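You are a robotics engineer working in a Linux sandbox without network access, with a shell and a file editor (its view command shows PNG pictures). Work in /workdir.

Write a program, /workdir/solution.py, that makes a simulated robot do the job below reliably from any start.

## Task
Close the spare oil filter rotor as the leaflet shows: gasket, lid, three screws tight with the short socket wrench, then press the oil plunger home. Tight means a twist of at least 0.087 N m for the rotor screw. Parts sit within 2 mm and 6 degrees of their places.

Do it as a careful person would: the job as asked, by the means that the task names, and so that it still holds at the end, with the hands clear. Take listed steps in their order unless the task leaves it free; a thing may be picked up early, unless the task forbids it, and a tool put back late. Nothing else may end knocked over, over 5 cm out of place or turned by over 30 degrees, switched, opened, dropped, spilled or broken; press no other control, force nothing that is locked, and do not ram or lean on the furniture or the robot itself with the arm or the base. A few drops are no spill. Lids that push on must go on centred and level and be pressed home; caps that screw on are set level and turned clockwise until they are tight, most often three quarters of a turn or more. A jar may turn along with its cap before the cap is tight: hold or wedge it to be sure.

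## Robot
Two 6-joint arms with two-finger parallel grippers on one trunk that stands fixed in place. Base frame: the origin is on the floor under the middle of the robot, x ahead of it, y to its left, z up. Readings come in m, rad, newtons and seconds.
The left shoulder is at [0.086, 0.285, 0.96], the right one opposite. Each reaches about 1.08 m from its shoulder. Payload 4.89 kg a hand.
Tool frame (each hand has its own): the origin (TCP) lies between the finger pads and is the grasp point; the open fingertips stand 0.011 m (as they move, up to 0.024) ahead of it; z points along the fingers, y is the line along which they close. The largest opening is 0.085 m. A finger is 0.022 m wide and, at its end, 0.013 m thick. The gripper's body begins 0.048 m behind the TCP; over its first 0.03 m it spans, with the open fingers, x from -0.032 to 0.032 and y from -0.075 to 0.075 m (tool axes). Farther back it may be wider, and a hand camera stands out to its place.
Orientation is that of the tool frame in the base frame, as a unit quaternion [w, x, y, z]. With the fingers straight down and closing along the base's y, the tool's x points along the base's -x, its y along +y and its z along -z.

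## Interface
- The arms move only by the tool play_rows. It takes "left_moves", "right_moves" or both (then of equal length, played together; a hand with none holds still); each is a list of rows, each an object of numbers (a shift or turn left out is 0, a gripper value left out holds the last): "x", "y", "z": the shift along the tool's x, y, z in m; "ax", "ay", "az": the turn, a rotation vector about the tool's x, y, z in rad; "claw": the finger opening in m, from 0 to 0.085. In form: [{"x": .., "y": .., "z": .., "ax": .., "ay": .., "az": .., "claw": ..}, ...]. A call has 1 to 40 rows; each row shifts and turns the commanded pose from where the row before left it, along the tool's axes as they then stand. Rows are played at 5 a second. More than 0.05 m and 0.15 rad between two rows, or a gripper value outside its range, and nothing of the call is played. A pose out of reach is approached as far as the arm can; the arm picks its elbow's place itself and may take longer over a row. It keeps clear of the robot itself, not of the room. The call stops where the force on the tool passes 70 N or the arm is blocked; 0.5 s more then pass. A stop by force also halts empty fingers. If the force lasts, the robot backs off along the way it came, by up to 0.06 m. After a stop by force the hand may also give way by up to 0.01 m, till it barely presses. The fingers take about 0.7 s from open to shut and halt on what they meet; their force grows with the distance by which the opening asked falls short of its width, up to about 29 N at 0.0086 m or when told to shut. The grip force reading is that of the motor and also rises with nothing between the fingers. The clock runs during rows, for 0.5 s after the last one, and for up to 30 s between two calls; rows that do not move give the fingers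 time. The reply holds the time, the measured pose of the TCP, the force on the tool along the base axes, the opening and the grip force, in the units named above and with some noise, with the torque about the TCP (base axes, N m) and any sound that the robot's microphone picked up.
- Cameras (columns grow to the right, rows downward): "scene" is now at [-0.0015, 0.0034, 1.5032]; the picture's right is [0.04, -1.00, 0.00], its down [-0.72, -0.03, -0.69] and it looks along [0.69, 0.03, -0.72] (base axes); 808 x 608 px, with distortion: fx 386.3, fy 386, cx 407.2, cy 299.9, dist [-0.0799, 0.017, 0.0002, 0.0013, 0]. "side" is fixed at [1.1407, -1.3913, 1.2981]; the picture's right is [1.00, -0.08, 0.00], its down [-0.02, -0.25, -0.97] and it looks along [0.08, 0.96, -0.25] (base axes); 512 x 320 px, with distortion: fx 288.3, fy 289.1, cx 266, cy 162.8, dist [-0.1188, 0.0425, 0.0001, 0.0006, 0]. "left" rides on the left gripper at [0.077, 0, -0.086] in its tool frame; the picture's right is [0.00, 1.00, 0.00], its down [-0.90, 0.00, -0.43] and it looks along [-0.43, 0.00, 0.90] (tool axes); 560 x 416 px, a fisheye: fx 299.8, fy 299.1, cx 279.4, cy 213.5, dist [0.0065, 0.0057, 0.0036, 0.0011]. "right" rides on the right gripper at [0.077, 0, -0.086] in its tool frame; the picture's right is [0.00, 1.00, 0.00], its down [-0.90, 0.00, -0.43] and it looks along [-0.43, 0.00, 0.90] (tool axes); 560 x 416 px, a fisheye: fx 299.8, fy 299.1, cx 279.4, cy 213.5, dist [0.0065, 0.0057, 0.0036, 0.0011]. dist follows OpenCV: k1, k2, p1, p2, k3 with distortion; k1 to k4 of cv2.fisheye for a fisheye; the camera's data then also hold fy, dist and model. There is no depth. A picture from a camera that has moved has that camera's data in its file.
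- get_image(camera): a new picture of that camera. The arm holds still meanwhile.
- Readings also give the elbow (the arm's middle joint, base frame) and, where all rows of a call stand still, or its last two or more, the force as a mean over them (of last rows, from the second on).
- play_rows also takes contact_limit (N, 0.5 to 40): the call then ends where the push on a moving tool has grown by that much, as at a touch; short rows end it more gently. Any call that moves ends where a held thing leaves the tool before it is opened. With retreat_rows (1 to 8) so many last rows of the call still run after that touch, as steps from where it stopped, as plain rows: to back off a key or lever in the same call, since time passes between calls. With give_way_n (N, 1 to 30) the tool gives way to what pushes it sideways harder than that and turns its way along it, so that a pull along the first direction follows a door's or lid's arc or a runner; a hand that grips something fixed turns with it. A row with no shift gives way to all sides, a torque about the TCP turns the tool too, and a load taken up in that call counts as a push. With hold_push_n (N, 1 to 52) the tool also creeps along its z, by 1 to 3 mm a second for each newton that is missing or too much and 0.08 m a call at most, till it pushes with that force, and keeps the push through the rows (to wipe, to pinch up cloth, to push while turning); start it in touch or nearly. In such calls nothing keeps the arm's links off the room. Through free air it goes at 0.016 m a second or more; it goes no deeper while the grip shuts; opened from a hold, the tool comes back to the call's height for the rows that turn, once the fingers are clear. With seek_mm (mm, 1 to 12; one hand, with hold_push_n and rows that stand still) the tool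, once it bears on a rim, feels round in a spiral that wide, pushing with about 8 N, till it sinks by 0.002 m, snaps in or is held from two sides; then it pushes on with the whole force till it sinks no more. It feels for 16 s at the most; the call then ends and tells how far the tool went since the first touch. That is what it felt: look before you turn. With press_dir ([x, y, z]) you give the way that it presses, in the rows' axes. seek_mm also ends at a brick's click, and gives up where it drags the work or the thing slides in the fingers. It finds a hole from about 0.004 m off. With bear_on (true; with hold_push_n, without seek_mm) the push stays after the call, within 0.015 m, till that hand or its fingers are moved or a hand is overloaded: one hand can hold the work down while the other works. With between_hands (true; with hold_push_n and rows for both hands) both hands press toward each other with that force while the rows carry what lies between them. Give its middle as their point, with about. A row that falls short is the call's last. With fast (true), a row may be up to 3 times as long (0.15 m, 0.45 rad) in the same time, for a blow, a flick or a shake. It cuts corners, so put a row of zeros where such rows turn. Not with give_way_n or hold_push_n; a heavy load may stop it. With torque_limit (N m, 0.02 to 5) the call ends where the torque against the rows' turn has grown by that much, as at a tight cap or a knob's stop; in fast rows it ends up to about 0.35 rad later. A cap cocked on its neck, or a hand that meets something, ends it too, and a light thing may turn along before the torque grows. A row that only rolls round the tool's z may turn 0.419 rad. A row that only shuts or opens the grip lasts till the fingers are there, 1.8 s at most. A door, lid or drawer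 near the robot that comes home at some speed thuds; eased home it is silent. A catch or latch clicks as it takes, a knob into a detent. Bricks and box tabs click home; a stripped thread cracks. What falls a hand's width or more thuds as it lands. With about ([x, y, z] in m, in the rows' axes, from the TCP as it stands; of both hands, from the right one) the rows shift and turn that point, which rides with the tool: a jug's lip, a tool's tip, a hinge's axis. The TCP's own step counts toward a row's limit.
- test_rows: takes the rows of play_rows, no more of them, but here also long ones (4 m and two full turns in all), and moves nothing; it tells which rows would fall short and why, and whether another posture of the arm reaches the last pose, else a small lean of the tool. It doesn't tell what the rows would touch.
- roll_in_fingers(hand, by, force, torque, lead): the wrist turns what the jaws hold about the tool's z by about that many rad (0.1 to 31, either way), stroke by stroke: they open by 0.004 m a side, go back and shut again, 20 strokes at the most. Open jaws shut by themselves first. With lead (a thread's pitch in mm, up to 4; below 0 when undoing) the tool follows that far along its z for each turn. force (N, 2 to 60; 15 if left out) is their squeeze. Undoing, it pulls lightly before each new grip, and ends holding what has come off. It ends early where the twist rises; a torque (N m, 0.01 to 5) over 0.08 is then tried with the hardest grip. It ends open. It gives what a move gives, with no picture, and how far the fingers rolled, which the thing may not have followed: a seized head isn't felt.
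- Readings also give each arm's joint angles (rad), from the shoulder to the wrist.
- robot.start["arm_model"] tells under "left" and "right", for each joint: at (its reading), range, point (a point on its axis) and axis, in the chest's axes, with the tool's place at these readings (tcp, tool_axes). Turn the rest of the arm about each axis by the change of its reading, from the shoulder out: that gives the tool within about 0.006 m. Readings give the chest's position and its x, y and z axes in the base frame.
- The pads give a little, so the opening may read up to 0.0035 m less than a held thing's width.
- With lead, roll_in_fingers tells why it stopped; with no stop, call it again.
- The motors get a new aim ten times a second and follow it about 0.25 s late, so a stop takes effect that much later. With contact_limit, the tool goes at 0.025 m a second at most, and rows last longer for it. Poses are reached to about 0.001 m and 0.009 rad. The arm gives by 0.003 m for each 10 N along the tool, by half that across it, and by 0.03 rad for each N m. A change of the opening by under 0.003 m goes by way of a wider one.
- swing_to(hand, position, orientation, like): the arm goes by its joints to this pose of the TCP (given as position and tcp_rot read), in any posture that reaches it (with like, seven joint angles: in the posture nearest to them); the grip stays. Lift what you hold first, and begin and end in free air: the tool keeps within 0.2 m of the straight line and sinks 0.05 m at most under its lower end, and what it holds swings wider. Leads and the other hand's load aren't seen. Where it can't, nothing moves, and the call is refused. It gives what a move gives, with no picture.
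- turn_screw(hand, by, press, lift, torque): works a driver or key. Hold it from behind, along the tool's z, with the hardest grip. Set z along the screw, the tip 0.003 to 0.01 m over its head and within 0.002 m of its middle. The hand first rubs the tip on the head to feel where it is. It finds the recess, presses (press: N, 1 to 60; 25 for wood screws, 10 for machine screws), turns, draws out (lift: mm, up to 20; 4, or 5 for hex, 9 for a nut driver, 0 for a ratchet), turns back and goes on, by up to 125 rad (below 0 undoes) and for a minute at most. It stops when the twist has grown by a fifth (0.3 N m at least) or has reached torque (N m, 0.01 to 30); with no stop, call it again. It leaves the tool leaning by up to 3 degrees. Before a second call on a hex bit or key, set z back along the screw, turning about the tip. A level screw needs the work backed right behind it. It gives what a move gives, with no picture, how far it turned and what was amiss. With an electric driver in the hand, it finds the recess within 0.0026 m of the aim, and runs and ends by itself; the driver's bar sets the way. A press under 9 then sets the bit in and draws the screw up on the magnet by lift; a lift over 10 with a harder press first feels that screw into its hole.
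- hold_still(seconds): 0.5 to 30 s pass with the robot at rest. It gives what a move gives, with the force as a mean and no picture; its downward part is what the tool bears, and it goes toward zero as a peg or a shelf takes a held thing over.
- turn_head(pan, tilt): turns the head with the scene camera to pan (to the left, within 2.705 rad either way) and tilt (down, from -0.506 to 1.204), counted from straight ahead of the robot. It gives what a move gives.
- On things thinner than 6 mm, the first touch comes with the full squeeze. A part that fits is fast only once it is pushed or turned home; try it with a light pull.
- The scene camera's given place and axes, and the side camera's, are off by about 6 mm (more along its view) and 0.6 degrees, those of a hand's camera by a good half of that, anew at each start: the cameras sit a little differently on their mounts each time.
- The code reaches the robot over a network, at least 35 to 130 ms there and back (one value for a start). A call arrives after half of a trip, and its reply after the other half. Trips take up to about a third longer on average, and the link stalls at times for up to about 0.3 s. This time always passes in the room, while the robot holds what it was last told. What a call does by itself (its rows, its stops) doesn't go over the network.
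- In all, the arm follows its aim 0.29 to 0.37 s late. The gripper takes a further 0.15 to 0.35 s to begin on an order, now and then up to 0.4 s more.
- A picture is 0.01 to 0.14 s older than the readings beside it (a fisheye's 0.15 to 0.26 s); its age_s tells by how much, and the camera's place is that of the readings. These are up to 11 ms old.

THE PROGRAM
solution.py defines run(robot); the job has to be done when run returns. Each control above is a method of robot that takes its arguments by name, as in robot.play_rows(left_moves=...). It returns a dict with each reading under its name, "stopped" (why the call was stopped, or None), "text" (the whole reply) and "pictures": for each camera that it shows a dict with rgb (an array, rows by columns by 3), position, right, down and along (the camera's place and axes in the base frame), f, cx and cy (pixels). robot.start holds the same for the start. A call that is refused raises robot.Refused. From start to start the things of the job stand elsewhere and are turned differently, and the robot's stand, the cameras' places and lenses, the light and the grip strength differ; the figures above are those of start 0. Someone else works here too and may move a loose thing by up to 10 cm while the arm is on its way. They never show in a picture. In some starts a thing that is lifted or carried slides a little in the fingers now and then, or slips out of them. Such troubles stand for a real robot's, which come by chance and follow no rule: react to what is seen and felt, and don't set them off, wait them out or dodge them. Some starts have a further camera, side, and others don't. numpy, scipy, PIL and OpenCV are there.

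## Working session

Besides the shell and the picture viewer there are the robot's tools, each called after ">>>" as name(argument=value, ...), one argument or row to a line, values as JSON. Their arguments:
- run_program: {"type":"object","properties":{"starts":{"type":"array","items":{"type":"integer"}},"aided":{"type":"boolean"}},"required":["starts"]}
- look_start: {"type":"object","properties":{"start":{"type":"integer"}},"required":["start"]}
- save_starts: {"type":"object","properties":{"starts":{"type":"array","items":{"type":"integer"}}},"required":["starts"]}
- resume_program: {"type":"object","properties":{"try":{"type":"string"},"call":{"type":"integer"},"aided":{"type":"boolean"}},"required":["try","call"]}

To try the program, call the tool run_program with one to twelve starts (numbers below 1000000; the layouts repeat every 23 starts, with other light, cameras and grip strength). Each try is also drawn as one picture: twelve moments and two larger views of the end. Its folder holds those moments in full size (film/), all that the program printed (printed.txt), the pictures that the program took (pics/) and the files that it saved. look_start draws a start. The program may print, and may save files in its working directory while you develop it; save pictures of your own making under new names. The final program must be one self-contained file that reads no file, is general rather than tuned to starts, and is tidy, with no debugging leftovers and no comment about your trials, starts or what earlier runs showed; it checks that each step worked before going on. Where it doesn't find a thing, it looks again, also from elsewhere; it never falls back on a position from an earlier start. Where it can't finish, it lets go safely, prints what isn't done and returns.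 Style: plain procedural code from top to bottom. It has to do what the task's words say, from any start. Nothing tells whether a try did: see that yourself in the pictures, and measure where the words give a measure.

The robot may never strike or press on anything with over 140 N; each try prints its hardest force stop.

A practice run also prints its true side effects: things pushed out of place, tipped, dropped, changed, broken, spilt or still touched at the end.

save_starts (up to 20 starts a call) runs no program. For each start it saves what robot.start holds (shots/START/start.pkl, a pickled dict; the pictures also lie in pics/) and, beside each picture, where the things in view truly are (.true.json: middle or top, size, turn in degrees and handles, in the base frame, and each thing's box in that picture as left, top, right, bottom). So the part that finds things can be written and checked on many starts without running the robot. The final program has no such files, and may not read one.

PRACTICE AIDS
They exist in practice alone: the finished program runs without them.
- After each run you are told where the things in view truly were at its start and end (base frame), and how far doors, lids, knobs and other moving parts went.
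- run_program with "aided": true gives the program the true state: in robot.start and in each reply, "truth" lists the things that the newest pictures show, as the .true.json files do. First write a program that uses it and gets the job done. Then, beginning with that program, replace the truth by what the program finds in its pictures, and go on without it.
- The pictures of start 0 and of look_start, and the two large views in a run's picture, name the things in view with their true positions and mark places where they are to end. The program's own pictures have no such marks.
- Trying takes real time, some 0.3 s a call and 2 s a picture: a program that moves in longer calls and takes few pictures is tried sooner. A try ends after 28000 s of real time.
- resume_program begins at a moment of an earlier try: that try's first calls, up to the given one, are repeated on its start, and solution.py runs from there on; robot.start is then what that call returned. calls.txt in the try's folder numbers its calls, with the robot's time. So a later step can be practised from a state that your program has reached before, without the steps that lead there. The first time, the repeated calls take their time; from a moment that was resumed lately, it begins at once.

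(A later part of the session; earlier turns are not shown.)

```bash
cd /workdir; cat > t_list.py <<'E'
import pickle, json, glob, numpy as np
s=pickle.load(open('shots/1/start.pkl','rb')); print(s['text'])
for i in range(40):
    s=pickle.load(open(f'shots/{i}/start.pkl','rb'))
    th={}
    for f in glob.glob(f'shots/{i}/pics/*.true.json'):
        for t in json.load(open(f))['things']:
            th[(t['name'],tuple(t['centre']))]=t
    print(i, list(s['pictures']), s['left_position'], s['right_position'], s['chest position'], s.get('head pan, tilt'), s['pictures']['scene']['position'])
    if i<26:
      for k in sorted(th): print('    ',k,th[k]['yaw'],th[k]['tilt'],th[k]['size'],th[k]['foot_top_z'])
E
python3 t_list.py
```

```text
clock: 0.0
left_position: [0.6899, 0.3268, 1.0562]
left_tcp_rot: [0.0, 0.0, 1.0, 0.0]
left_wrist_force: [-0.6, 0.2, -0.4]
left_wrist_torque: [0.02, 0.01, -0.01]
left_gripper_width: 0.0851
left_grasp_force: 0.1
left_joint angles: [-0.065, 0.325, 0.0, 1.41, 1.737, 1.571, -0.065]
left_elbow: [0.1974, 0.4231, 1.3634]
right_position: [0.5308, -0.1795, 1.0487]
right_tcp_rot: [0.0, 0.0, 1.0, 0.0]
right_wrist_force: [-0.3, 0.3, -0.2]
right_wrist_torque: [-0.04, 0.01, 0.0]
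right_gripper_width: 0.0851
right_grasp_force: 0.1
right_joint angles: [0.215, 0.072, 0.0, 1.738, 1.812, 1.571, 0.215]
right_elbow: [0.0867, -0.4058, 1.3817]
chest position: [0.0001, 0.0001, 0.9601]
chest axes: [[1.0, 0.0, 0.0], [0.0, 1.0, 0.0], [0.0, 0.0, 1.0]]
0 ['scene', 'right', 'left', 'side'] [0.6741, 0.4027, 1.0945] [0.5481, -0.1161, 1.089] [-0.0001, 0.0, 0.96] [0.04, 0.805] [-1.5000e-03  3.4000e-03  1.5032e+00]
     ('oil plunger', (0.747, -0.076, 0.751)) -95.0 0 [0.015, 0.015, 0.022] [0.74, 0.762]
     ('rotor gasket', (0.675, 0.23, 0.753)) -65.0 0 [0.074, 0.073, 0.002] [0.752, 0.753]
     ('rotor lid', (0.83, 0.254, 0.752)) -74.0 0 [0.074, 0.073, 0.024] [0.74, 0.764]
     ('rotor screw', (0.613, 0.144, 0.748)) -158.0 0 [0.01, 0.01, 0.016] [0.74, 0.756]
     ('rotor screw', (0.627, 0.026, 0.748)) 7.0 0 [0.01, 0.01, 0.016] [0.74, 0.756]
     ('rotor screw', (0.764, -0.12, 0.748)) 34.0 0 [0.01, 0.01, 0.016] [0.74, 0.756]
     ('short socket wrench', (0.8, -0.13, 0.807)) 0.0 0 [0.014, 0.1, 0.126] [0.744, 0.87]
1 ['scene', 'right', 'left', 'side'] [0.6899, 0.3268, 1.0562] [0.5308, -0.1795, 1.0487] [0.0001, 0.0001, 0.9601] None [ 1.3507 -0.8093  2.2719]
     ('clogged air filter', (0.84, -0.355, 0.775)) -90.0 0 [0.057, 0.057, 0.07] [0.74, 0.81]
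     ('oil plunger', (0.802, -0.216, 0.751)) -108.0 0 [0.015, 0.015, 0.022] [0.74, 0.762]
     ('rotor gasket', (0.725, 0.23, 0.753)) -65.0 0 [0.074, 0.073, 0.002] [0.752, 0.753]
     ('rotor lid', (0.837, 0.197, 0.752)) 107.0 0 [0.074, 0.073, 0.024] [0.74, 0.764]
     ('rotor screw', (0.674, 0.038, 0.748)) 143.0 0 [0.01, 0.01, 0.016] [0.74, 0.756]
     ('rotor screw', (0.674, 0.155, 0.748)) -30.0 0 [0.01, 0.01, 0.016] [0.74, 0.756]
     ('rotor screw', (0.722, -0.229, 0.748)) -81.0 0 [0.01, 0.01, 0.016] [0.74, 0.756]
     ('short socket wrench', (0.85, -0.13, 0.807)) 0.0 0 [0.014, 0.1, 0.126] [0.744, 0.87]
2 ['scene', 'right', 'left', 'side'] [0.5097, 0.2334, 1.0657] [0.5485, -0.1152, 1.0442] [0.0003, -0.0, 0.9601] None [ 1.7285 -0.7415  2.255 ]
     ('clogged air filter', (0.79, -0.355, 0.775)) -90.0 0 [0.057, 0.057, 0.07] [0.74, 0.81]
     ('oil plunger', (0.717, -0.072, 0.751)) 164.0 0 [0.015, 0.015, 0.022] [0.74, 0.762]
     ('rotor gasket', (0.675, 0.23, 0.753)) -65.0 0 [0.074, 0.073, 0.002] [0.752, 0.753]
     ('rotor lid', (0.804, 0.284, 0.752)) -92.0 0 [0.074, 0.073, 0.024] [0.74, 0.764]
     ('rotor screw', (0.672, 0.149, 0.748)) -121.0 0 [0.01, 0.01, 0.016] [0.74, 0.756]
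     ('short socket wrench', (0.8, -0.13, 0.807)) 0.0 0 [0.014, 0.1, 0.126] [0.744, 0.87]
3 ['scene', 'right', 'left', 'side'] [0.6187, 0.1468, 1.0757] [0.6243, -0.3669, 1.0188] [-0.0001, -0.0, 0.96] [0.11, 0.81] [-0.0023  0.0092  1.5028]
     ('air cleaner cover', (0.735, -0.62, 0.814)) -90.0 0 [0.104, 0.104, 0.055] [0.787, 0.842]
     ('clogged air filter', (0.79, -0.455, 0.775)) -90.0 0 [0.057, 0.057, 0.07] [0.74, 0.81]
     ('oil filter leaflet', (0.966, 0.065, 0.873)) -93.0 0 [0.42, 0.193, 0.265] [0.74, 1.005]
     ('oil plunger', (0.651, -0.025, 0.751)) 24.0 0 [0.015, 0.015, 0.022] [0.74, 0.762]
     ('rotor gasket', (0.675, 0.13, 0.753)) -65.0 0 [0.074, 0.073, 0.002] [0.752, 0.753]
     ('rotor lid', (0.801, 0.117, 0.752)) -84.0 0 [0.074, 0.073, 0.024] [0.74, 0.764]
     ('rotor screw', (0.731, -0.11, 0.748)) 94.0 0 [0.01, 0.01, 0.016] [0.74, 0.756]
     ('rotor screw', (0.746, -0.147, 0.748)) -56.0 0 [0.01, 0.01, 0.016] [0.74, 0.756]
     ('short socket wrench', (0.8, -0.23, 0.807)) 0.0 0 [0.014, 0.1, 0.126] [0.744, 0.87]
     ('wing nut', (0.735, -0.62, 0.851)) -90.0 0 [0.038, 0.015, 0.018] [0.842, 0.86]
4 ['scene', 'right', 'left', 'side'] [0.6058, 0.3104, 1.0672] [0.5829, -0.2888, 1.0809] [0.0001, 0.0001, 0.9599] None [ 1.1813 -0.8453  2.2581]
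     ('air cleaner cover', (0.735, -0.52, 0.814)) -90.0 0 [0.104, 0.104, 0.055] [0.787, 0.842]
     ('clogged air filter', (0.79, -0.355, 0.775)) -90.0 0 [0.057, 0.057, 0.07] [0.74, 0.81]
     ('oil plunger', (0.759, -0.05, 0.751)) 111.0 0 [0.015, 0.015, 0.022] [0.74, 0.762]
     ('rotor gasket', (0.675, 0.23, 0.753)) -65.0 0 [0.074, 0.073, 0.002] [0.752, 0.753]
     ('rotor lid', (0.827, 0.225, 0.752)) -158.0 0 [0.074, 0.073, 0.024] [0.74, 0.764]
     ('rotor screw', (0.615, -0.197, 0.748)) 36.0 0 [0.01, 0.01, 0.016] [0.74, 0.756]
     ('rotor screw', (0.638, 0.053, 0.748)) -15.0 0 [0.01, 0.01, 0.016] [0.74, 0.756]
     ('short socket wrench', (0.8, -0.13, 0.807)) 0.0 0 [0.014, 0.1, 0.126] [0.744, 0.87]
     ('wing nut', (0.735, -0.52, 0.851)) -90.0 0 [0.038, 0.015, 0.018] [0.842, 0.86]
5 ['scene', 'right', 'left', 'side'] [0.5545, 0.2513, 1.0419] [0.5982, -0.2078, 1.0679] [-0.0, 0.0001, 0.96] None [ 1.2777 -0.9828  2.0977]
     ('air cleaner cover', (0.735, -0.52, 0.814)) -90.0 0 [0.104, 0.104, 0.055] [0.787, 0.842]
     ('clogged air filter', (0.79, -0.355, 0.775)) -90.0 0 [0.057, 0.057, 0.07] [0.74, 0.81]
     ('oil plunger', (0.741, -0.063, 0.751)) 47.0 0 [0.015, 0.015, 0.022] [0.74, 0.762]
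     ('rotor gasket', (0.675, 0.23, 0.753)) -65.0 0 [0.074, 0.073, 0.002] [0.752, 0.753]
     ('rotor lid', (0.79, 0.198, 0.752)) 78.0 0 [0.074, 0.073, 0.024] [0.74, 0.764]
     ('rotor screw', (0.647, 0.039, 0.748)) 126.0 0 [0.01, 0.01, 0.016] [0.74, 0.756]
     ('rotor screw', (0.72, -0.024, 0.748)) 100.0 0 [0.01, 0.01, 0.016] [0.74, 0.756]
     ('rotor screw', (0.727, -0.217, 0.748)) -37.0 0 [0.01, 0.01, 0.016] [0.74, 0.756]
     ('short socket wrench', (0.8, -0.13, 0.807)) 0.0 0 [0.014, 0.1, 0.126] [0.744, 0.87]
     ('wing nut', (0.735, -0.52, 0.851)) -90.0 0 [0.038, 0.015, 0.018] [0.842, 0.86]
6 ['scene', 'right', 'left', 'side'] [0.5154, 0.2205, 1.0371] [0.6836, -0.3184, 1.0445] [0.0, -0.0, 0.96] [0.07, 0.808] [-0.0019  0.0059  1.5029]
     ('air cleaner cover', (0.735, -0.57, 0.814)) -90.0 0 [0.104, 0.104, 0.055] [0.787, 0.842]
     ('air cleaner leaflet', (0.976, -0.57, 0.873)) -90.0 0 [0.42, 0.193, 0.265] [0.74, 1.005]
     ('clogged air filter', (0.79, -0.405, 0.775)) -90.0 0 [0.057, 0.057, 0.07] [0.74, 0.81]
     ('oil plunger', (0.675, -0.008, 0.752)) -142.0 29 [0.015, 0.015, 0.022] [0.737, 0.766]
     ('rotor gasket', (0.675, 0.18, 0.753)) -65.0 0 [0.074, 0.073, 0.002] [0.752, 0.753]
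     ('rotor lid', (0.795, 0.184, 0.752)) -147.0 0 [0.074, 0.073, 0.024] [0.74, 0.764]
     ('rotor screw', (0.626, 0.101, 0.748)) 16.0 0 [0.01, 0.01, 0.016] [0.74, 0.756]
     ('rotor screw', (0.641, -0.045, 0.748)) -133.0 0 [0.01, 0.01, 0.016] [0.74, 0.756]
     ('rotor screw', (0.783, -0.076, 0.748)) -13.0 0 [0.01, 0.01, 0.016] [0.74, 0.756]
     ('short socket wrench', (0.8, -0.18, 0.807)) 0.0 0 [0.014, 0.1, 0.126] [0.744, 0.87]
     ('wing nut', (0.735, -0.57, 0.851)) -90.0 0 [0.038, 0.015, 0.018] [0.842, 0.86]
7 ['scene', 'right', 'left', 'side'] [0.6742, 0.3436, 1.0915] [0.5329, -0.1733, 1.0153] [-0.0001, -0.0, 0.9599] None [ 0.7424 -1.1581  1.892 ]
     ('oil plunger', (0.651, -0.427, 0.751)) -85.0 0 [0.015, 0.015, 0.022] [0.74, 0.762]
     ('rotor gasket', (0.675, 0.08, 0.753)) -65.0 0 [0.074, 0.073, 0.002] [0.752, 0.753]
     ('rotor lid', (0.813, 0.156, 0.752)) -149.0 0 [0.074, 0.073, 0.024] [0.74, 0.764]
     ('rotor screw', (0.617, -0.036, 0.748)) 2.0 0 [0.01, 0.01, 0.016] [0.74, 0.756]
     ('rotor screw', (0.706, -0.135, 0.756)) 106.0 0 [0.01, 0.01, 0.016] [0.748, 0.764]
     ('short socket wrench', (0.8, -0.28, 0.807)) 0.0 0 [0.014, 0.1, 0.126] [0.744, 0.87]
8 ['scene', 'right', 'left', 'side'] [0.5235, 0.2004, 1.0219] [0.5441, -0.1345, 1.0044] [-0.0, 0.0001, 0.9602] [-0.012, 0.618] [ 6.60e-03 -1.10e-03  1.52e+00]
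     ('oil plunger', (0.777, -0.113, 0.751)) -23.0 0 [0.015, 0.015, 0.022] [0.74, 0.762]
     ('rotor gasket', (0.675, 0.13, 0.753)) -65.0 0 [0.074, 0.073, 0.002] [0.752, 0.753]
     ('rotor lid', (0.795, 0.147, 0.752)) 8.0 0 [0.074, 0.073, 0.024] [0.74, 0.764]
     ('rotor screw', (0.631, 0.22, 0.748)) 118.0 0 [0.01, 0.01, 0.016] [0.74, 0.756]
     ('rotor screw', (0.647, -0.353, 0.748)) 152.0 0 [0.01, 0.01, 0.016] [0.74, 0.756]
     ('rotor screw', (0.733, -0.138, 0.748)) -131.0 0 [0.01, 0.01, 0.016] [0.74, 0.756]
     ('short socket wrench', (0.8, -0.23, 0.807)) 0.0 0 [0.014, 0.1, 0.126] [0.744, 0.87]
9 ['scene', 'right', 'left', 'side'] [0.6049, 0.3714, 1.069] [0.6207, -0.1672, 1.0394] [-0.0001, 0.0001, 0.9601] [-0.017, 0.771] [ 1.000e-04 -1.500e-03  1.506e+00]
     ('clogged air filter', (0.84, -0.405, 0.775)) -90.0 0 [0.057, 0.057, 0.07] [0.74, 0.81]
     ('oil plunger', (0.798, -0.119, 0.751)) -75.0 0 [0.015, 0.015, 0.022] [0.74, 0.762]
     ('rotor gasket', (0.725, 0.18, 0.753)) -65.0 0 [0.074, 0.073, 0.002] [0.752, 0.753]
     ('rotor lid', (0.843, 0.114, 0.752)) -127.0 0 [0.074, 0.073, 0.024] [0.74, 0.764]
     ('rotor screw', (0.668, -0.079, 0.748)) 63.0 0 [0.01, 0.01, 0.016] [0.74, 0.756]
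     ('rotor screw', (0.697, 0.041, 0.748)) 101.0 0 [0.01, 0.01, 0.016] [0.74, 0.756]
     ('rotor screw', (0.708, 0.012, 0.748)) -83.0 0 [0.01, 0.01, 0.016] [0.74, 0.756]
     ('short socket wrench', (0.85, -0.18, 0.807)) 0.0 0 [0.014, 0.1, 0.126] [0.744, 0.87]
10 ['scene', 'right', 'left', 'side'] [0.546, 0.2706, 1.0765] [0.6947, -0.2742, 1.0459] [-0.0, 0.0001, 0.9602] [0.201, 0.791] [-0.0025  0.017   1.5045]
     ('air cleaner cover', (0.735, -0.47, 0.814)) -90.0 0 [0.104, 0.104, 0.055] [0.787, 0.842]
     ('air cleaner leaflet', (0.976, -0.47, 0.873)) -90.0 0 [0.42, 0.193, 0.265] [0.74, 1.005]
     ('clogged air filter', (0.79, -0.305, 0.775)) -90.0 0 [0.057, 0.057, 0.07] [0.74, 0.81]
     ('oil plunger', (0.733, 0.034, 0.751)) -7.0 0 [0.015, 0.015, 0.022] [0.74, 0.762]
     ('rotor gasket', (0.675, 0.28, 0.753)) -65.0 0 [0.074, 0.073, 0.002] [0.752, 0.753]
     ('rotor lid', (0.716, 0.402, 0.752)) -34.0 0 [0.074, 0.073, 0.024] [0.74, 0.764]
     ('rotor screw', (0.702, -0.069, 0.748)) 112.0 0 [0.01, 0.01, 0.016] [0.74, 0.756]
     ('rotor screw', (0.773, 0.017, 0.748)) -67.0 0 [0.01, 0.01, 0.016] [0.74, 0.756]
     ('rotor screw', (0.809, 0.116, 0.748)) -30.0 0 [0.01, 0.01, 0.016] [0.74, 0.756]
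     ('short socket wrench', (0.8, -0.08, 0.807)) 0.0 0 [0.014, 0.1, 0.126] [0.744, 0.87]
     ('wing nut', (0.735, -0.47, 0.851)) -90.0 0 [0.038, 0.015, 0.018] [0.842, 0.86]
11 ['scene', 'right', 'left', 'side'] [0.4984, 0.2565, 1.1057] [0.6605, -0.2319, 1.0083] [-0.0, -0.0002, 0.9601] None [ 1.7735 -1.479   2.0557]
     ('air cleaner cover', (0.735, -0.52, 0.814)) -90.0 0 [0.104, 0.104, 0.055] [0.787, 0.842]
     ('clogged air filter', (0.79, -0.355, 0.775)) -90.0 0 [0.057, 0.057, 0.07] [0.74, 0.81]
     ('oil plunger', (0.74, -0.034, 0.751)) -79.0 0 [0.015, 0.015, 0.022] [0.74, 0.762]
     ('rotor gasket', (0.675, 0.23, 0.753)) -65.0 0 [0.074, 0.073, 0.002] [0.752, 0.753]
     ('rotor lid', (0.809, 0.36, 0.752)) -59.0 0 [0.074, 0.073, 0.024] [0.74, 0.764]
     ('rotor screw', (0.653, -0.21, 0.748)) -28.0 0 [0.01, 0.01, 0.016] [0.74, 0.756]
     ('rotor screw', (0.653, 0.076, 0.748)) 2.0 0 [0.01, 0.01, 0.016] [0.74, 0.756]
     ('rotor screw', (0.838, 0.049, 0.748)) -116.0 0 [0.01, 0.01, 0.016] [0.74, 0.756]
     ('short socket wrench', (0.8, -0.13, 0.807)) 0.0 0 [0.014, 0.1, 0.126] [0.744, 0.87]
     ('wing nut', (0.735, -0.52, 0.851)) -90.0 0 [0.038, 0.015, 0.018] [0.842, 0.86]
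12 ['scene', 'right', 'left', 'side'] [0.6193, 0.2762, 1.0544] [0.5293, -0.1843, 1.1022] [-0.0001, 0.0001, 0.9601] None [ 1.8854 -0.834   2.2021]
     ('oil plunger', (0.887, 0.01, 0.751)) 5.0 0 [0.015, 0.015, 0.022] [0.74, 0.762]
     ('rotor gasket', (0.725, 0.23, 0.753)) -65.0 0 [0.074, 0.073, 0.002] [0.752, 0.753]
     ('rotor lid', (0.841, 0.279, 0.752)) -152.0 0 [0.074, 0.073, 0.024] [0.74, 0.764]
     ('rotor screw', (0.673, 0.118, 0.748)) -49.0 0 [0.01, 0.01, 0.016] [0.74, 0.756]
     ('rotor screw', (0.764, -0.111, 0.748)) -30.0 0 [0.01, 0.01, 0.016] [0.74, 0.756]
     ('rotor screw', (0.847, -0.02, 0.748)) 158.0 0 [0.01, 0.01, 0.016] [0.74, 0.756]
     ('short socket wrench', (0.85, -0.13, 0.807)) 0.0 0 [0.014, 0.1, 0.126] [0.744, 0.87]
13 ['scene', 'right', 'left', 'side'] [0.5136, 0.2983, 1.089] [0.5477, -0.1195, 1.0717] [0.0, 0.0001, 0.9599] [0.03, 0.791] [-8.0000e-04  2.6000e-03  1.5045e+00]
     ('oil plunger', (0.809, -0.074, 0.751)) 134.0 0 [0.015, 0.015, 0.022] [0.74, 0.762]
     ('rotor gasket', (0.725, 0.23, 0.753)) -65.0 0 [0.074, 0.073, 0.002] [0.752, 0.753]
     ('rotor lid', (0.851, 0.192, 0.752)) 154.0 0 [0.074, 0.073, 0.024] [0.74, 0.764]
     ('short socket wrench', (0.85, -0.13, 0.807)) 0.0 0 [0.014, 0.1, 0.126] [0.744, 0.87]
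14 ['scene', 'right', 'left', 'side'] [0.6435, 0.4092, 1.0067] [0.535, -0.1678, 1.0156] [0.0001, 0.0001, 0.9599] [0.159, 0.801] [-0.0016  0.0135  1.5025]
     ('clogged air filter', (0.79, -0.355, 0.775)) -90.0 0 [0.057, 0.057, 0.07] [0.74, 0.81]
     ('oil plunger', (0.703, 0.022, 0.759)) 132.0 0 [0.015, 0.015, 0.022] [0.748, 0.77]
     ('rotor gasket', (0.675, 0.23, 0.753)) -65.0 0 [0.074, 0.073, 0.002] [0.752, 0.753]
     ('rotor lid', (0.782, 0.309, 0.752)) 170.0 0 [0.074, 0.073, 0.024] [0.74, 0.764]
     ('rotor screw', (0.642, -0.009, 0.748)) -10.0 0 [0.01, 0.01, 0.016] [0.74, 0.756]
     ('rotor screw', (0.671, 0.153, 0.748)) 115.0 0 [0.01, 0.01, 0.016] [0.74, 0.756]
     ('rotor screw', (0.719, -0.13, 0.748)) -137.0 0 [0.01, 0.01, 0.016] [0.74, 0.756]
     ('short socket wrench', (0.8, -0.13, 0.807)) 0.0 0 [0.014, 0.1, 0.126] [0.744, 0.87]
     ('wing nut', (0.735, -0.52, 0.851)) -90.0 0 [0.038, 0.015, 0.018] [0.842, 0.86]
15 ['scene', 'right', 'left', 'side'] [0.5761, 0.1412, 1.0523] [0.6241, -0.3977, 1.0002] [0.0001, -0.0002, 0.9601] [-0.129, 0.77] [-4.0000e-04 -1.1100e-02  1.5063e+00]
     ('air cleaner cover', (0.735, -0.67, 0.814)) -90.0 0 [0.104, 0.104, 0.055] [0.787, 0.842]
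     ('clogged air filter', (0.79, -0.505, 0.775)) -90.0 0 [0.057, 0.057, 0.07] [0.74, 0.81]
     ('oil filter leaflet', (0.944, -0.171, 0.873)) -88.0 0 [0.42, 0.193, 0.265] [0.74, 1.005]
     ('oil plunger', (0.643, -0.383, 0.751)) -159.0 0 [0.015, 0.015, 0.022] [0.74, 0.762]
     ('rotor gasket', (0.675, 0.08, 0.753)) -65.0 0 [0.074, 0.073, 0.002] [0.752, 0.753]
     ('rotor lid', (0.872, 0.12, 0.752)) -151.0 0 [0.074, 0.073, 0.024] [0.74, 0.764]
     ('rotor screw', (0.655, -0.146, 0.748)) -146.0 0 [0.01, 0.01, 0.016] [0.74, 0.756]
     ('rotor screw', (0.714, -0.241, 0.748)) -7.0 0 [0.01, 0.01, 0.016] [0.74, 0.756]
     ('rotor screw', (0.717, -0.201, 0.748)) 92.0 0 [0.01, 0.01, 0.016] [0.74, 0.756]
     ('short socket wrench', (0.8, -0.28, 0.807)) 0.0 0 [0.014, 0.1, 0.126] [0.744, 0.87]
     ('wing nut', (0.735, -0.67, 0.851)) -90.0 0 [0.038, 0.015, 0.018] [0.842, 0.86]
16 ['scene', 'right', 'left', 'side'] [0.4985, 0.2564, 1.1045] [0.536, -0.1637, 1.0322] [0.0, 0.0, 0.9601] None [ 2.1567 -1.1394  2.27  ]
     ('clogged air filter', (0.84, -0.305, 0.775)) -90.0 0 [0.057, 0.057, 0.07] [0.74, 0.81]
     ('oil plunger', (0.847, 0.178, 0.751)) 48.0 0 [0.015, 0.015, 0.022] [0.74, 0.762]
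     ('rotor gasket', (0.725, 0.28, 0.753)) -65.0 0 [0.074, 0.073, 0.002] [0.752, 0.753]
     ('rotor lid', (0.832, 0.26, 0.752)) -173.0 0 [0.074, 0.073, 0.024] [0.74, 0.764]
     ('rotor screw', (0.705, 0.112, 0.748)) -72.0 0 [0.01, 0.01, 0.016] [0.74, 0.756]
     ('short socket wrench', (0.85, -0.08, 0.807)) 0.0 0 [0.014, 0.1, 0.126] [0.744, 0.87]
     ('wing nut', (0.785, -0.47, 0.851)) -90.0 0 [0.038, 0.015, 0.018] [0.842, 0.86]
17 ['scene', 'right', 'left', 'side'] [0.6503, 0.1838, 1.0594] [0.6858, -0.279, 1.0077] [-0.0001, 0.0002, 0.9601] None [ 2.0041 -0.9272  2.1264]
     ('air cleaner cover', (0.735, -0.62, 0.814)) -90.0 0 [0.104, 0.104, 0.055] [0.787, 0.842]
     ('clogged air filter', (0.79, -0.455, 0.775)) -90.0 0 [0.057, 0.057, 0.07] [0.74, 0.81]
     ('oil filter leaflet', (0.961, 0.016, 0.873)) -87.0 0 [0.42, 0.193, 0.265] [0.74, 1.005]
     ('oil plunger', (0.651, -0.076, 0.751)) -85.0 0 [0.015, 0.015, 0.022] [0.74, 0.762]
     ('rotor gasket', (0.675, 0.13, 0.753)) -65.0 0 [0.074, 0.073, 0.002] [0.752, 0.753]
     ('rotor lid', (0.635, 0.011, 0.752)) 126.0 0 [0.074, 0.073, 0.024] [0.74, 0.764]
     ('rotor screw', (0.721, -0.243, 0.748)) 24.0 0 [0.01, 0.01, 0.016] [0.74, 0.756]
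     ('rotor screw', (0.747, -0.171, 0.748)) 34.0 0 [0.01, 0.01, 0.016] [0.74, 0.756]
     ('rotor screw', (0.821, -0.036, 0.748)) -37.0 0 [0.01, 0.01, 0.016] [0.74, 0.756]
     ('short socket wrench', (0.8, -0.23, 0.807)) 0.0 0 [0.014, 0.1, 0.126] [0.744, 0.87]
     ('wing nut', (0.735, -0.62, 0.851)) -90.0 0 [0.038, 0.015, 0.018] [0.842, 0.86]
18 ['scene', 'right', 'left', 'side'] [0.5306, 0.1806, 1.0058] [0.6347, -0.3091, 1.0489] [0.0001, -0.0, 0.9601] [-0.061, 0.785] [-7.0000e-04 -5.2000e-03  1.5048e+00]
     ('air cleaner cover', (0.785, -0.57, 0.814)) -90.0 0 [0.104, 0.104, 0.055] [0.787, 0.842]
     ('clogged air filter', (0.84, -0.405, 0.775)) -90.0 0 [0.057, 0.057, 0.07] [0.74, 0.81]
     ('oil plunger', (0.683, 0.067, 0.751)) 111.0 0 [0.015, 0.015, 0.022] [0.74, 0.762]
     ('rotor gasket', (0.725, 0.18, 0.753)) -65.0 0 [0.074, 0.073, 0.002] [0.752, 0.753]
     ('rotor lid', (0.83, 0.171, 0.752)) -90.0 0 [0.074, 0.073, 0.024] [0.74, 0.764]
     ('rotor screw', (0.69, -0.171, 0.748)) -36.0 0 [0.01, 0.01, 0.016] [0.74, 0.756]
     ('rotor screw', (0.692, -0.248, 0.748)) -49.0 0 [0.01, 0.01, 0.016] [0.74, 0.756]
     ('short socket wrench', (0.85, -0.18, 0.807)) 0.0 0 [0.014, 0.1, 0.126] [0.744, 0.87]
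     ('wing nut', (0.785, -0.57, 0.851)) -90.0 0 [0.038, 0.015, 0.018] [0.842, 0.86]
19 ['scene', 'right', 'left', 'side'] [0.5099, 0.2331, 1.0629] [0.5179, -0.2143, 1.0677] [0.0001, 0.0001, 0.9601] [0.009, 0.822] [-2.4000e-03  7.0000e-04  1.5018e+00]
     ('clogged air filter', (0.79, -0.355, 0.775)) -90.0 0 [0.057, 0.057, 0.07] [0.74, 0.81]
     ('oil plunger', (0.643, 0.1, 0.751)) -96.0 0 [0.015, 0.015, 0.022] [0.74, 0.762]
     ('rotor gasket', (0.675, 0.23, 0.753)) -65.0 0 [0.074, 0.073, 0.002] [0.752, 0.753]
     ('rotor lid', (0.8, 0.324, 0.752)) 37.0 0 [0.074, 0.073, 0.024] [0.74, 0.764]
     ('rotor screw', (0.644, -0.195, 0.748)) -86.0 0 [0.01, 0.01, 0.016] [0.74, 0.756]
     ('short socket wrench', (0.8, -0.13, 0.807)) 0.0 0 [0.014, 0.1, 0.126] [0.744, 0.87]
     ('wing nut', (0.735, -0.52, 0.851)) -90.0 0 [0.038, 0.015, 0.018] [0.842, 0.86]
20 ['scene', 'right', 'left', 'side'] [0.6049, 0.1605, 1.0244] [0.5336, -0.2774, 0.9975] [0.0001, 0.0, 0.96] [-0.037, 0.812] [-0.002  -0.003   1.5026]
     ('air cleaner cover', (0.735, -0.62, 0.814)) -90.0 0 [0.104, 0.104, 0.055] [0.787, 0.842]
     ('clogged air filter', (0.79, -0.455, 0.775)) -90.0 0 [0.057, 0.057, 0.07] [0.74, 0.81]
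     ('oil filter leaflet', (0.948, -0.022, 0.873)) -85.0 0 [0.42, 0.193, 0.265] [0.74, 1.005]
     ('oil plunger', (0.744, -0.177, 0.751)) 5.0 0 [0.015, 0.015, 0.022] [0.74, 0.762]
     ('rotor gasket', (0.675, 0.13, 0.753)) -65.0 0 [0.074, 0.073, 0.002] [0.752, 0.753]
     ('rotor lid', (0.635, 0.013, 0.752)) 150.0 0 [0.074, 0.073, 0.024] [0.74, 0.764]
     ('rotor screw', (0.73, -0.357, 0.748)) -121.0 0 [0.01, 0.01, 0.016] [0.74, 0.756]
     ('rotor screw', (0.752, 0.064, 0.748)) 169.0 0 [0.01, 0.01, 0.016] [0.74, 0.756]
     ('rotor screw', (0.806, -0.151, 0.748)) 72.0 0 [0.01, 0.01, 0.016] [0.74, 0.756]
     ('short socket wrench', (0.8, -0.23, 0.807)) 0.0 0 [0.014, 0.1, 0.126] [0.744, 0.87]
     ('wing nut', (0.735, -0.62, 0.851)) -90.0 0 [0.038, 0.015, 0.018] [0.842, 0.86]
21 ['scene', 'right', 'left', 'side'] [0.5361, 0.164, 1.0949] [0.5314, -0.3241, 1.0512] [0.0002, -0.0, 0.9599] [0.063, 0.799] [-1.4000e-03  5.3000e-03  1.5038e+00]
     ('air cleaner cover', (0.735, -0.57, 0.814)) -90.0 0 [0.104, 0.104, 0.055] [0.787, 0.842]
     ('clogged air filter', (0.79, -0.405, 0.775)) -90.0 0 [0.057, 0.057, 0.07] [0.74, 0.81]
     ('oil plunger', (0.817, -0.09, 0.751)) -126.0 0 [0.015, 0.015, 0.022] [0.74, 0.762]
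     ('rotor gasket', (0.675, 0.18, 0.753)) -65.0 0 [0.074, 0.073, 0.002] [0.752, 0.753]
     ('rotor lid', (0.794, 0.183, 0.752)) -16.0 0 [0.074, 0.073, 0.024] [0.74, 0.764]
     ('rotor screw', (0.715, -0.072, 0.748)) 178.0 0 [0.01, 0.01, 0.016] [0.74, 0.756]
     ('short socket wrench', (0.8, -0.18, 0.807)) 0.0 0 [0.014, 0.1, 0.126] [0.744, 0.87]
     ('wing nut', (0.735, -0.57, 0.851)) -90.0 0 [0.038, 0.015, 0.018] [0.842, 0.86]
22 ['scene', 'right', 'left', 'side'] [0.5547, 0.08, 1.0329] [0.5563, -0.385, 1.0598] [0.0001, 0.0002, 0.9601] [-0.068, 0.656] [ 0.0049 -0.0062  1.5163]
     ('air cleaner cover', (0.735, -0.67, 0.814)) -90.0 0 [0.104, 0.104, 0.055] [0.787, 0.842]
     ('clogged air filter', (0.79, -0.505, 0.775)) -90.0 0 [0.057, 0.057, 0.07] [0.74, 0.81]
     ('oil plunger', (0.647, -0.359, 0.751)) 21.0 0 [0.015, 0.015, 0.022] [0.74, 0.762]
     ('rotor gasket', (0.675, 0.08, 0.753)) -65.0 0 [0.074, 0.073, 0.002] [0.752, 0.753]
     ('rotor lid', (0.795, 0.156, 0.752)) -167.0 0 [0.074, 0.073, 0.024] [0.74, 0.764]
     ('rotor screw', (0.623, -0.083, 0.748)) 29.0 0 [0.01, 0.01, 0.016] [0.74, 0.756]
     ('rotor screw', (0.752, -0.209, 0.748)) -142.0 0 [0.01, 0.01, 0.016] [0.74, 0.756]
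     ('rotor screw', (0.769, -0.382, 0.748)) -166.0 0 [0.01, 0.01, 0.016] [0.74, 0.756]
     ('short socket wrench', (0.8, -0.28, 0.807)) 0.0 0 [0.014, 0.1, 0.126] [0.744, 0.87]
     ('wing nut', (0.735, -0.67, 0.851)) -90.0 0 [0.038, 0.015, 0.018] [0.842, 0.86]
23 ['scene', 'right', 'left', 'side'] [0.545, 0.3241, 1.1066] [0.5472, -0.1216, 1.0579] [0.0, -0.0001, 0.9601] [-0.03, 0.572] [ 0.008  -0.0028  1.5241]
     ('clogged air filter', (0.79, -0.355, 0.775)) -90.0 0 [0.057, 0.057, 0.07] [0.74, 0.81]
     ('oil plunger', (0.747, -0.076, 0.751)) -95.0 0 [0.015, 0.015, 0.022] [0.74, 0.762]
     ('rotor gasket', (0.675, 0.23, 0.753)) -65.0 0 [0.074, 0.073, 0.002] [0.752, 0.753]
     ('rotor lid', (0.83, 0.254, 0.752)) -74.0 0 [0.074, 0.073, 0.024] [0.74, 0.764]
     ('rotor screw', (0.613, 0.144, 0.748)) -158.0 0 [0.01, 0.01, 0.016] [0.74, 0.756]
     ('short socket wrench', (0.8, -0.13, 0.807)) 0.0 0 [0.014, 0.1, 0.126] [0.744, 0.87]
24 ['scene', 'right', 'left', 'side'] [0.4947, 0.2632, 1.1013] [0.519, -0.2115, 1.0425] [-0.0, 0.0001, 0.96] None [ 0.9103 -0.8714  2.067 ]
     ('clogged air filter', (0.84, -0.355, 0.775)) -90.0 0 [0.057, 0.057, 0.07] [0.74, 0.81]
     ('oil plunger', (0.802, -0.216, 0.751)) -108.0 0 [0.015, 0.015, 0.022] [0.74, 0.762]
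     ('rotor gasket', (0.725, 0.23, 0.753)) -65.0 0 [0.074, 0.073, 0.002] [0.752, 0.753]
     ('rotor lid', (0.837, 0.197, 0.752)) 107.0 0 [0.074, 0.073, 0.024] [0.74, 0.764]
     ('rotor screw', (0.674, 0.038, 0.748)) 143.0 0 [0.01, 0.01, 0.016] [0.74, 0.756]
     ('rotor screw', (0.674, 0.155, 0.748)) -30.0 0 [0.01, 0.01, 0.016] [0.74, 0.756]
     ('short socket wrench', (0.85, -0.13, 0.807)) 0.0 0 [0.014, 0.1, 0.126] [0.744, 0.87]
25 ['scene', 'right', 'left', 'side'] [0.5903, 0.2956, 1.0223] [0.5204, -0.2081, 1.0698] [-0.0001, -0.0001, 0.9599] None [ 1.3827 -1.2453  1.7413]
     ('clogged air filter', (0.79, -0.355, 0.775)) -90.0 0 [0.057, 0.057, 0.07] [0.74, 0.81]
     ('oil plunger', (0.717, -0.072, 0.751)) 164.0 0 [0.015, 0.015, 0.022] [0.74, 0.762]
     ('rotor gasket', (0.675, 0.23, 0.753)) -65.0 0 [0.074, 0.073, 0.002] [0.752, 0.753]
     ('rotor lid', (0.804, 0.284, 0.752)) -92.0 0 [0.074, 0.073, 0.024] [0.74, 0.764]
     ('rotor screw', (0.672, 0.149, 0.748)) -121.0 0 [0.01, 0.01, 0.016] [0.74, 0.756]
     ('rotor screw', (0.764, -0.13, 0.748)) -147.0 0 [0.01, 0.01, 0.016] [0.74, 0.756]
     ('rotor screw', (0.84, 0.02, 0.748)) 112.0 0 [0.01, 0.01, 0.016] [0.74, 0.756]
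     ('short socket wrench', (0.8, -0.13, 0.807)) 0.0 0 [0.014, 0.1, 0.126] [0.744, 0.87]
     ('wing nut', (0.735, -0.52, 0.851)) -90.0 0 [0.038, 0.015, 0.018] [0.842, 0.86]
26 ['scene', 'right', 'left', 'side'] [0.6168, 0.1886, 1.0555] [0.5165, -0.2173, 1.0925] [0.0001, 0.0001, 0.9601] [-0.271, 0.66] [ 0.0018 -0.0243  1.5161]
27 ['scene', 'right', 'left', 'side'] [0.5257, 0.195, 1.0519] [0.5291, -0.1853, 1.0174] [-0.0, 0.0, 0.96] [-0.157, 0.634] [ 0.005  -0.0145  1.5183]
28 ['scene', 'right', 'left', 'side'] [0.5638, 0.3482, 1.0176] [0.5252, -0.1951, 1.0735] [0.0002, 0.0002, 0.9599] None [ 0.9309 -1.1655  1.7145]
29 ['scene', 'right', 'left', 'side'] [0.4976, 0.2581, 1.0598] [0.5223, -0.2028, 1.0979] [0.0001, -0.0001, 0.9599] None [ 0.5671 -0.8321  1.8438]
30 ['scene', 'right', 'left', 'side'] [0.6515, 0.2436, 1.017] [0.5358, -0.1649, 1.0931] [0.0, -0.0001, 0.9599] [-0.087, 0.803] [-0.0018 -0.0074  1.5033]
31 ['scene', 'right', 'left', 'side'] [0.5675, 0.2596, 1.0371] [0.6662, -0.249, 1.0028] [0.0001, -0.0001, 0.96] None [ 1.8834 -0.8672  2.279 ]
32 ['scene', 'right', 'left', 'side'] [0.6362, 0.3912, 1.015] [0.5715, -0.2717, 1.0564] [0.0001, 0.0, 0.9598] [0.377, 0.731] [-0.0042  0.0325  1.5096]
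33 ['scene', 'right', 'left', 'side'] [0.6216, 0.4224, 1.0034] [0.5228, -0.2021, 1.0463] [-0.0, 0.0002, 0.9598] None [ 1.6917 -0.9795  2.0696]
34 ['scene', 'right', 'left', 'side'] [0.6168, 0.429, 0.9975] [0.6938, -0.224, 1.0149] [0.0, -0.0001, 0.96] [0.119, 0.803] [-0.002   0.01    1.5035]
35 ['scene', 'right', 'left', 'side'] [0.5499, 0.239, 1.0458] [0.5488, -0.1136, 1.0692] [-0.0001, 0.0, 0.9601] [0.113, 0.761] [1.000e-04 9.800e-03 1.507e+00]
36 ['scene', 'right', 'left', 'side'] [0.6197, 0.3362, 1.0056] [0.5452, -0.1303, 1.0644] [-0.0001, -0.0002, 0.9601] None [ 1.439  -1.1257  1.8885]
37 ['scene', 'right', 'left', 'side'] [0.6329, 0.4363, 1.024] [0.5352, -0.1665, 1.0841] [0.0001, -0.0, 0.9602] [0.183, 0.794] [-0.0025  0.0154  1.5041]
38 ['scene', 'right', 'left', 'side'] [0.5486, 0.1146, 1.0848] [0.661, -0.4301, 1.0047] [0.0, -0.0, 0.9601] [-0.192, 0.838] [-0.0049 -0.0157  1.5004]
39 ['scene', 'right', 'left', 'side'] [0.5667, 0.2914, 1.0319] [0.627, -0.2501, 1.0003] [-0.0, -0.0001, 0.9599] [0.188, 0.768] [-1.2000e-03  1.6200e-02  1.5064e+00]
```

```bash
cd /workdir; mkdir -p v; cat > t_mos.py <<'E'
import cv2, numpy as np, sys
def mos(files, cols, out, w=None):
    ims=[cv2.imread(f) for f in files]
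    h0,w0=ims[0].shape[:2]
    if w: h0=int(h0*w/w0); w0=w
    ims=[cv2.resize(i,(w0,h0),interpolation=cv2.INTER_AREA) for i in ims]
    while len(ims)%cols: ims.append(np.zeros_like(ims[0]))
    cv2.imwrite(out,np.vstack([np.hstack(ims[i:i+cols]) for i in range(0,len(ims),cols)]))
if __name__=='__main__':
    mos([f'shots/{i}/pics/000_scene.png' for i in range(1,10)],3,'v/m1.png',640)
    mos([f'shots/{i}/pics/000_left.png' for i in range(1,13)],4,'v/m2.png',500)
E
python3 t_mos.py
```

```text
(no output)
```

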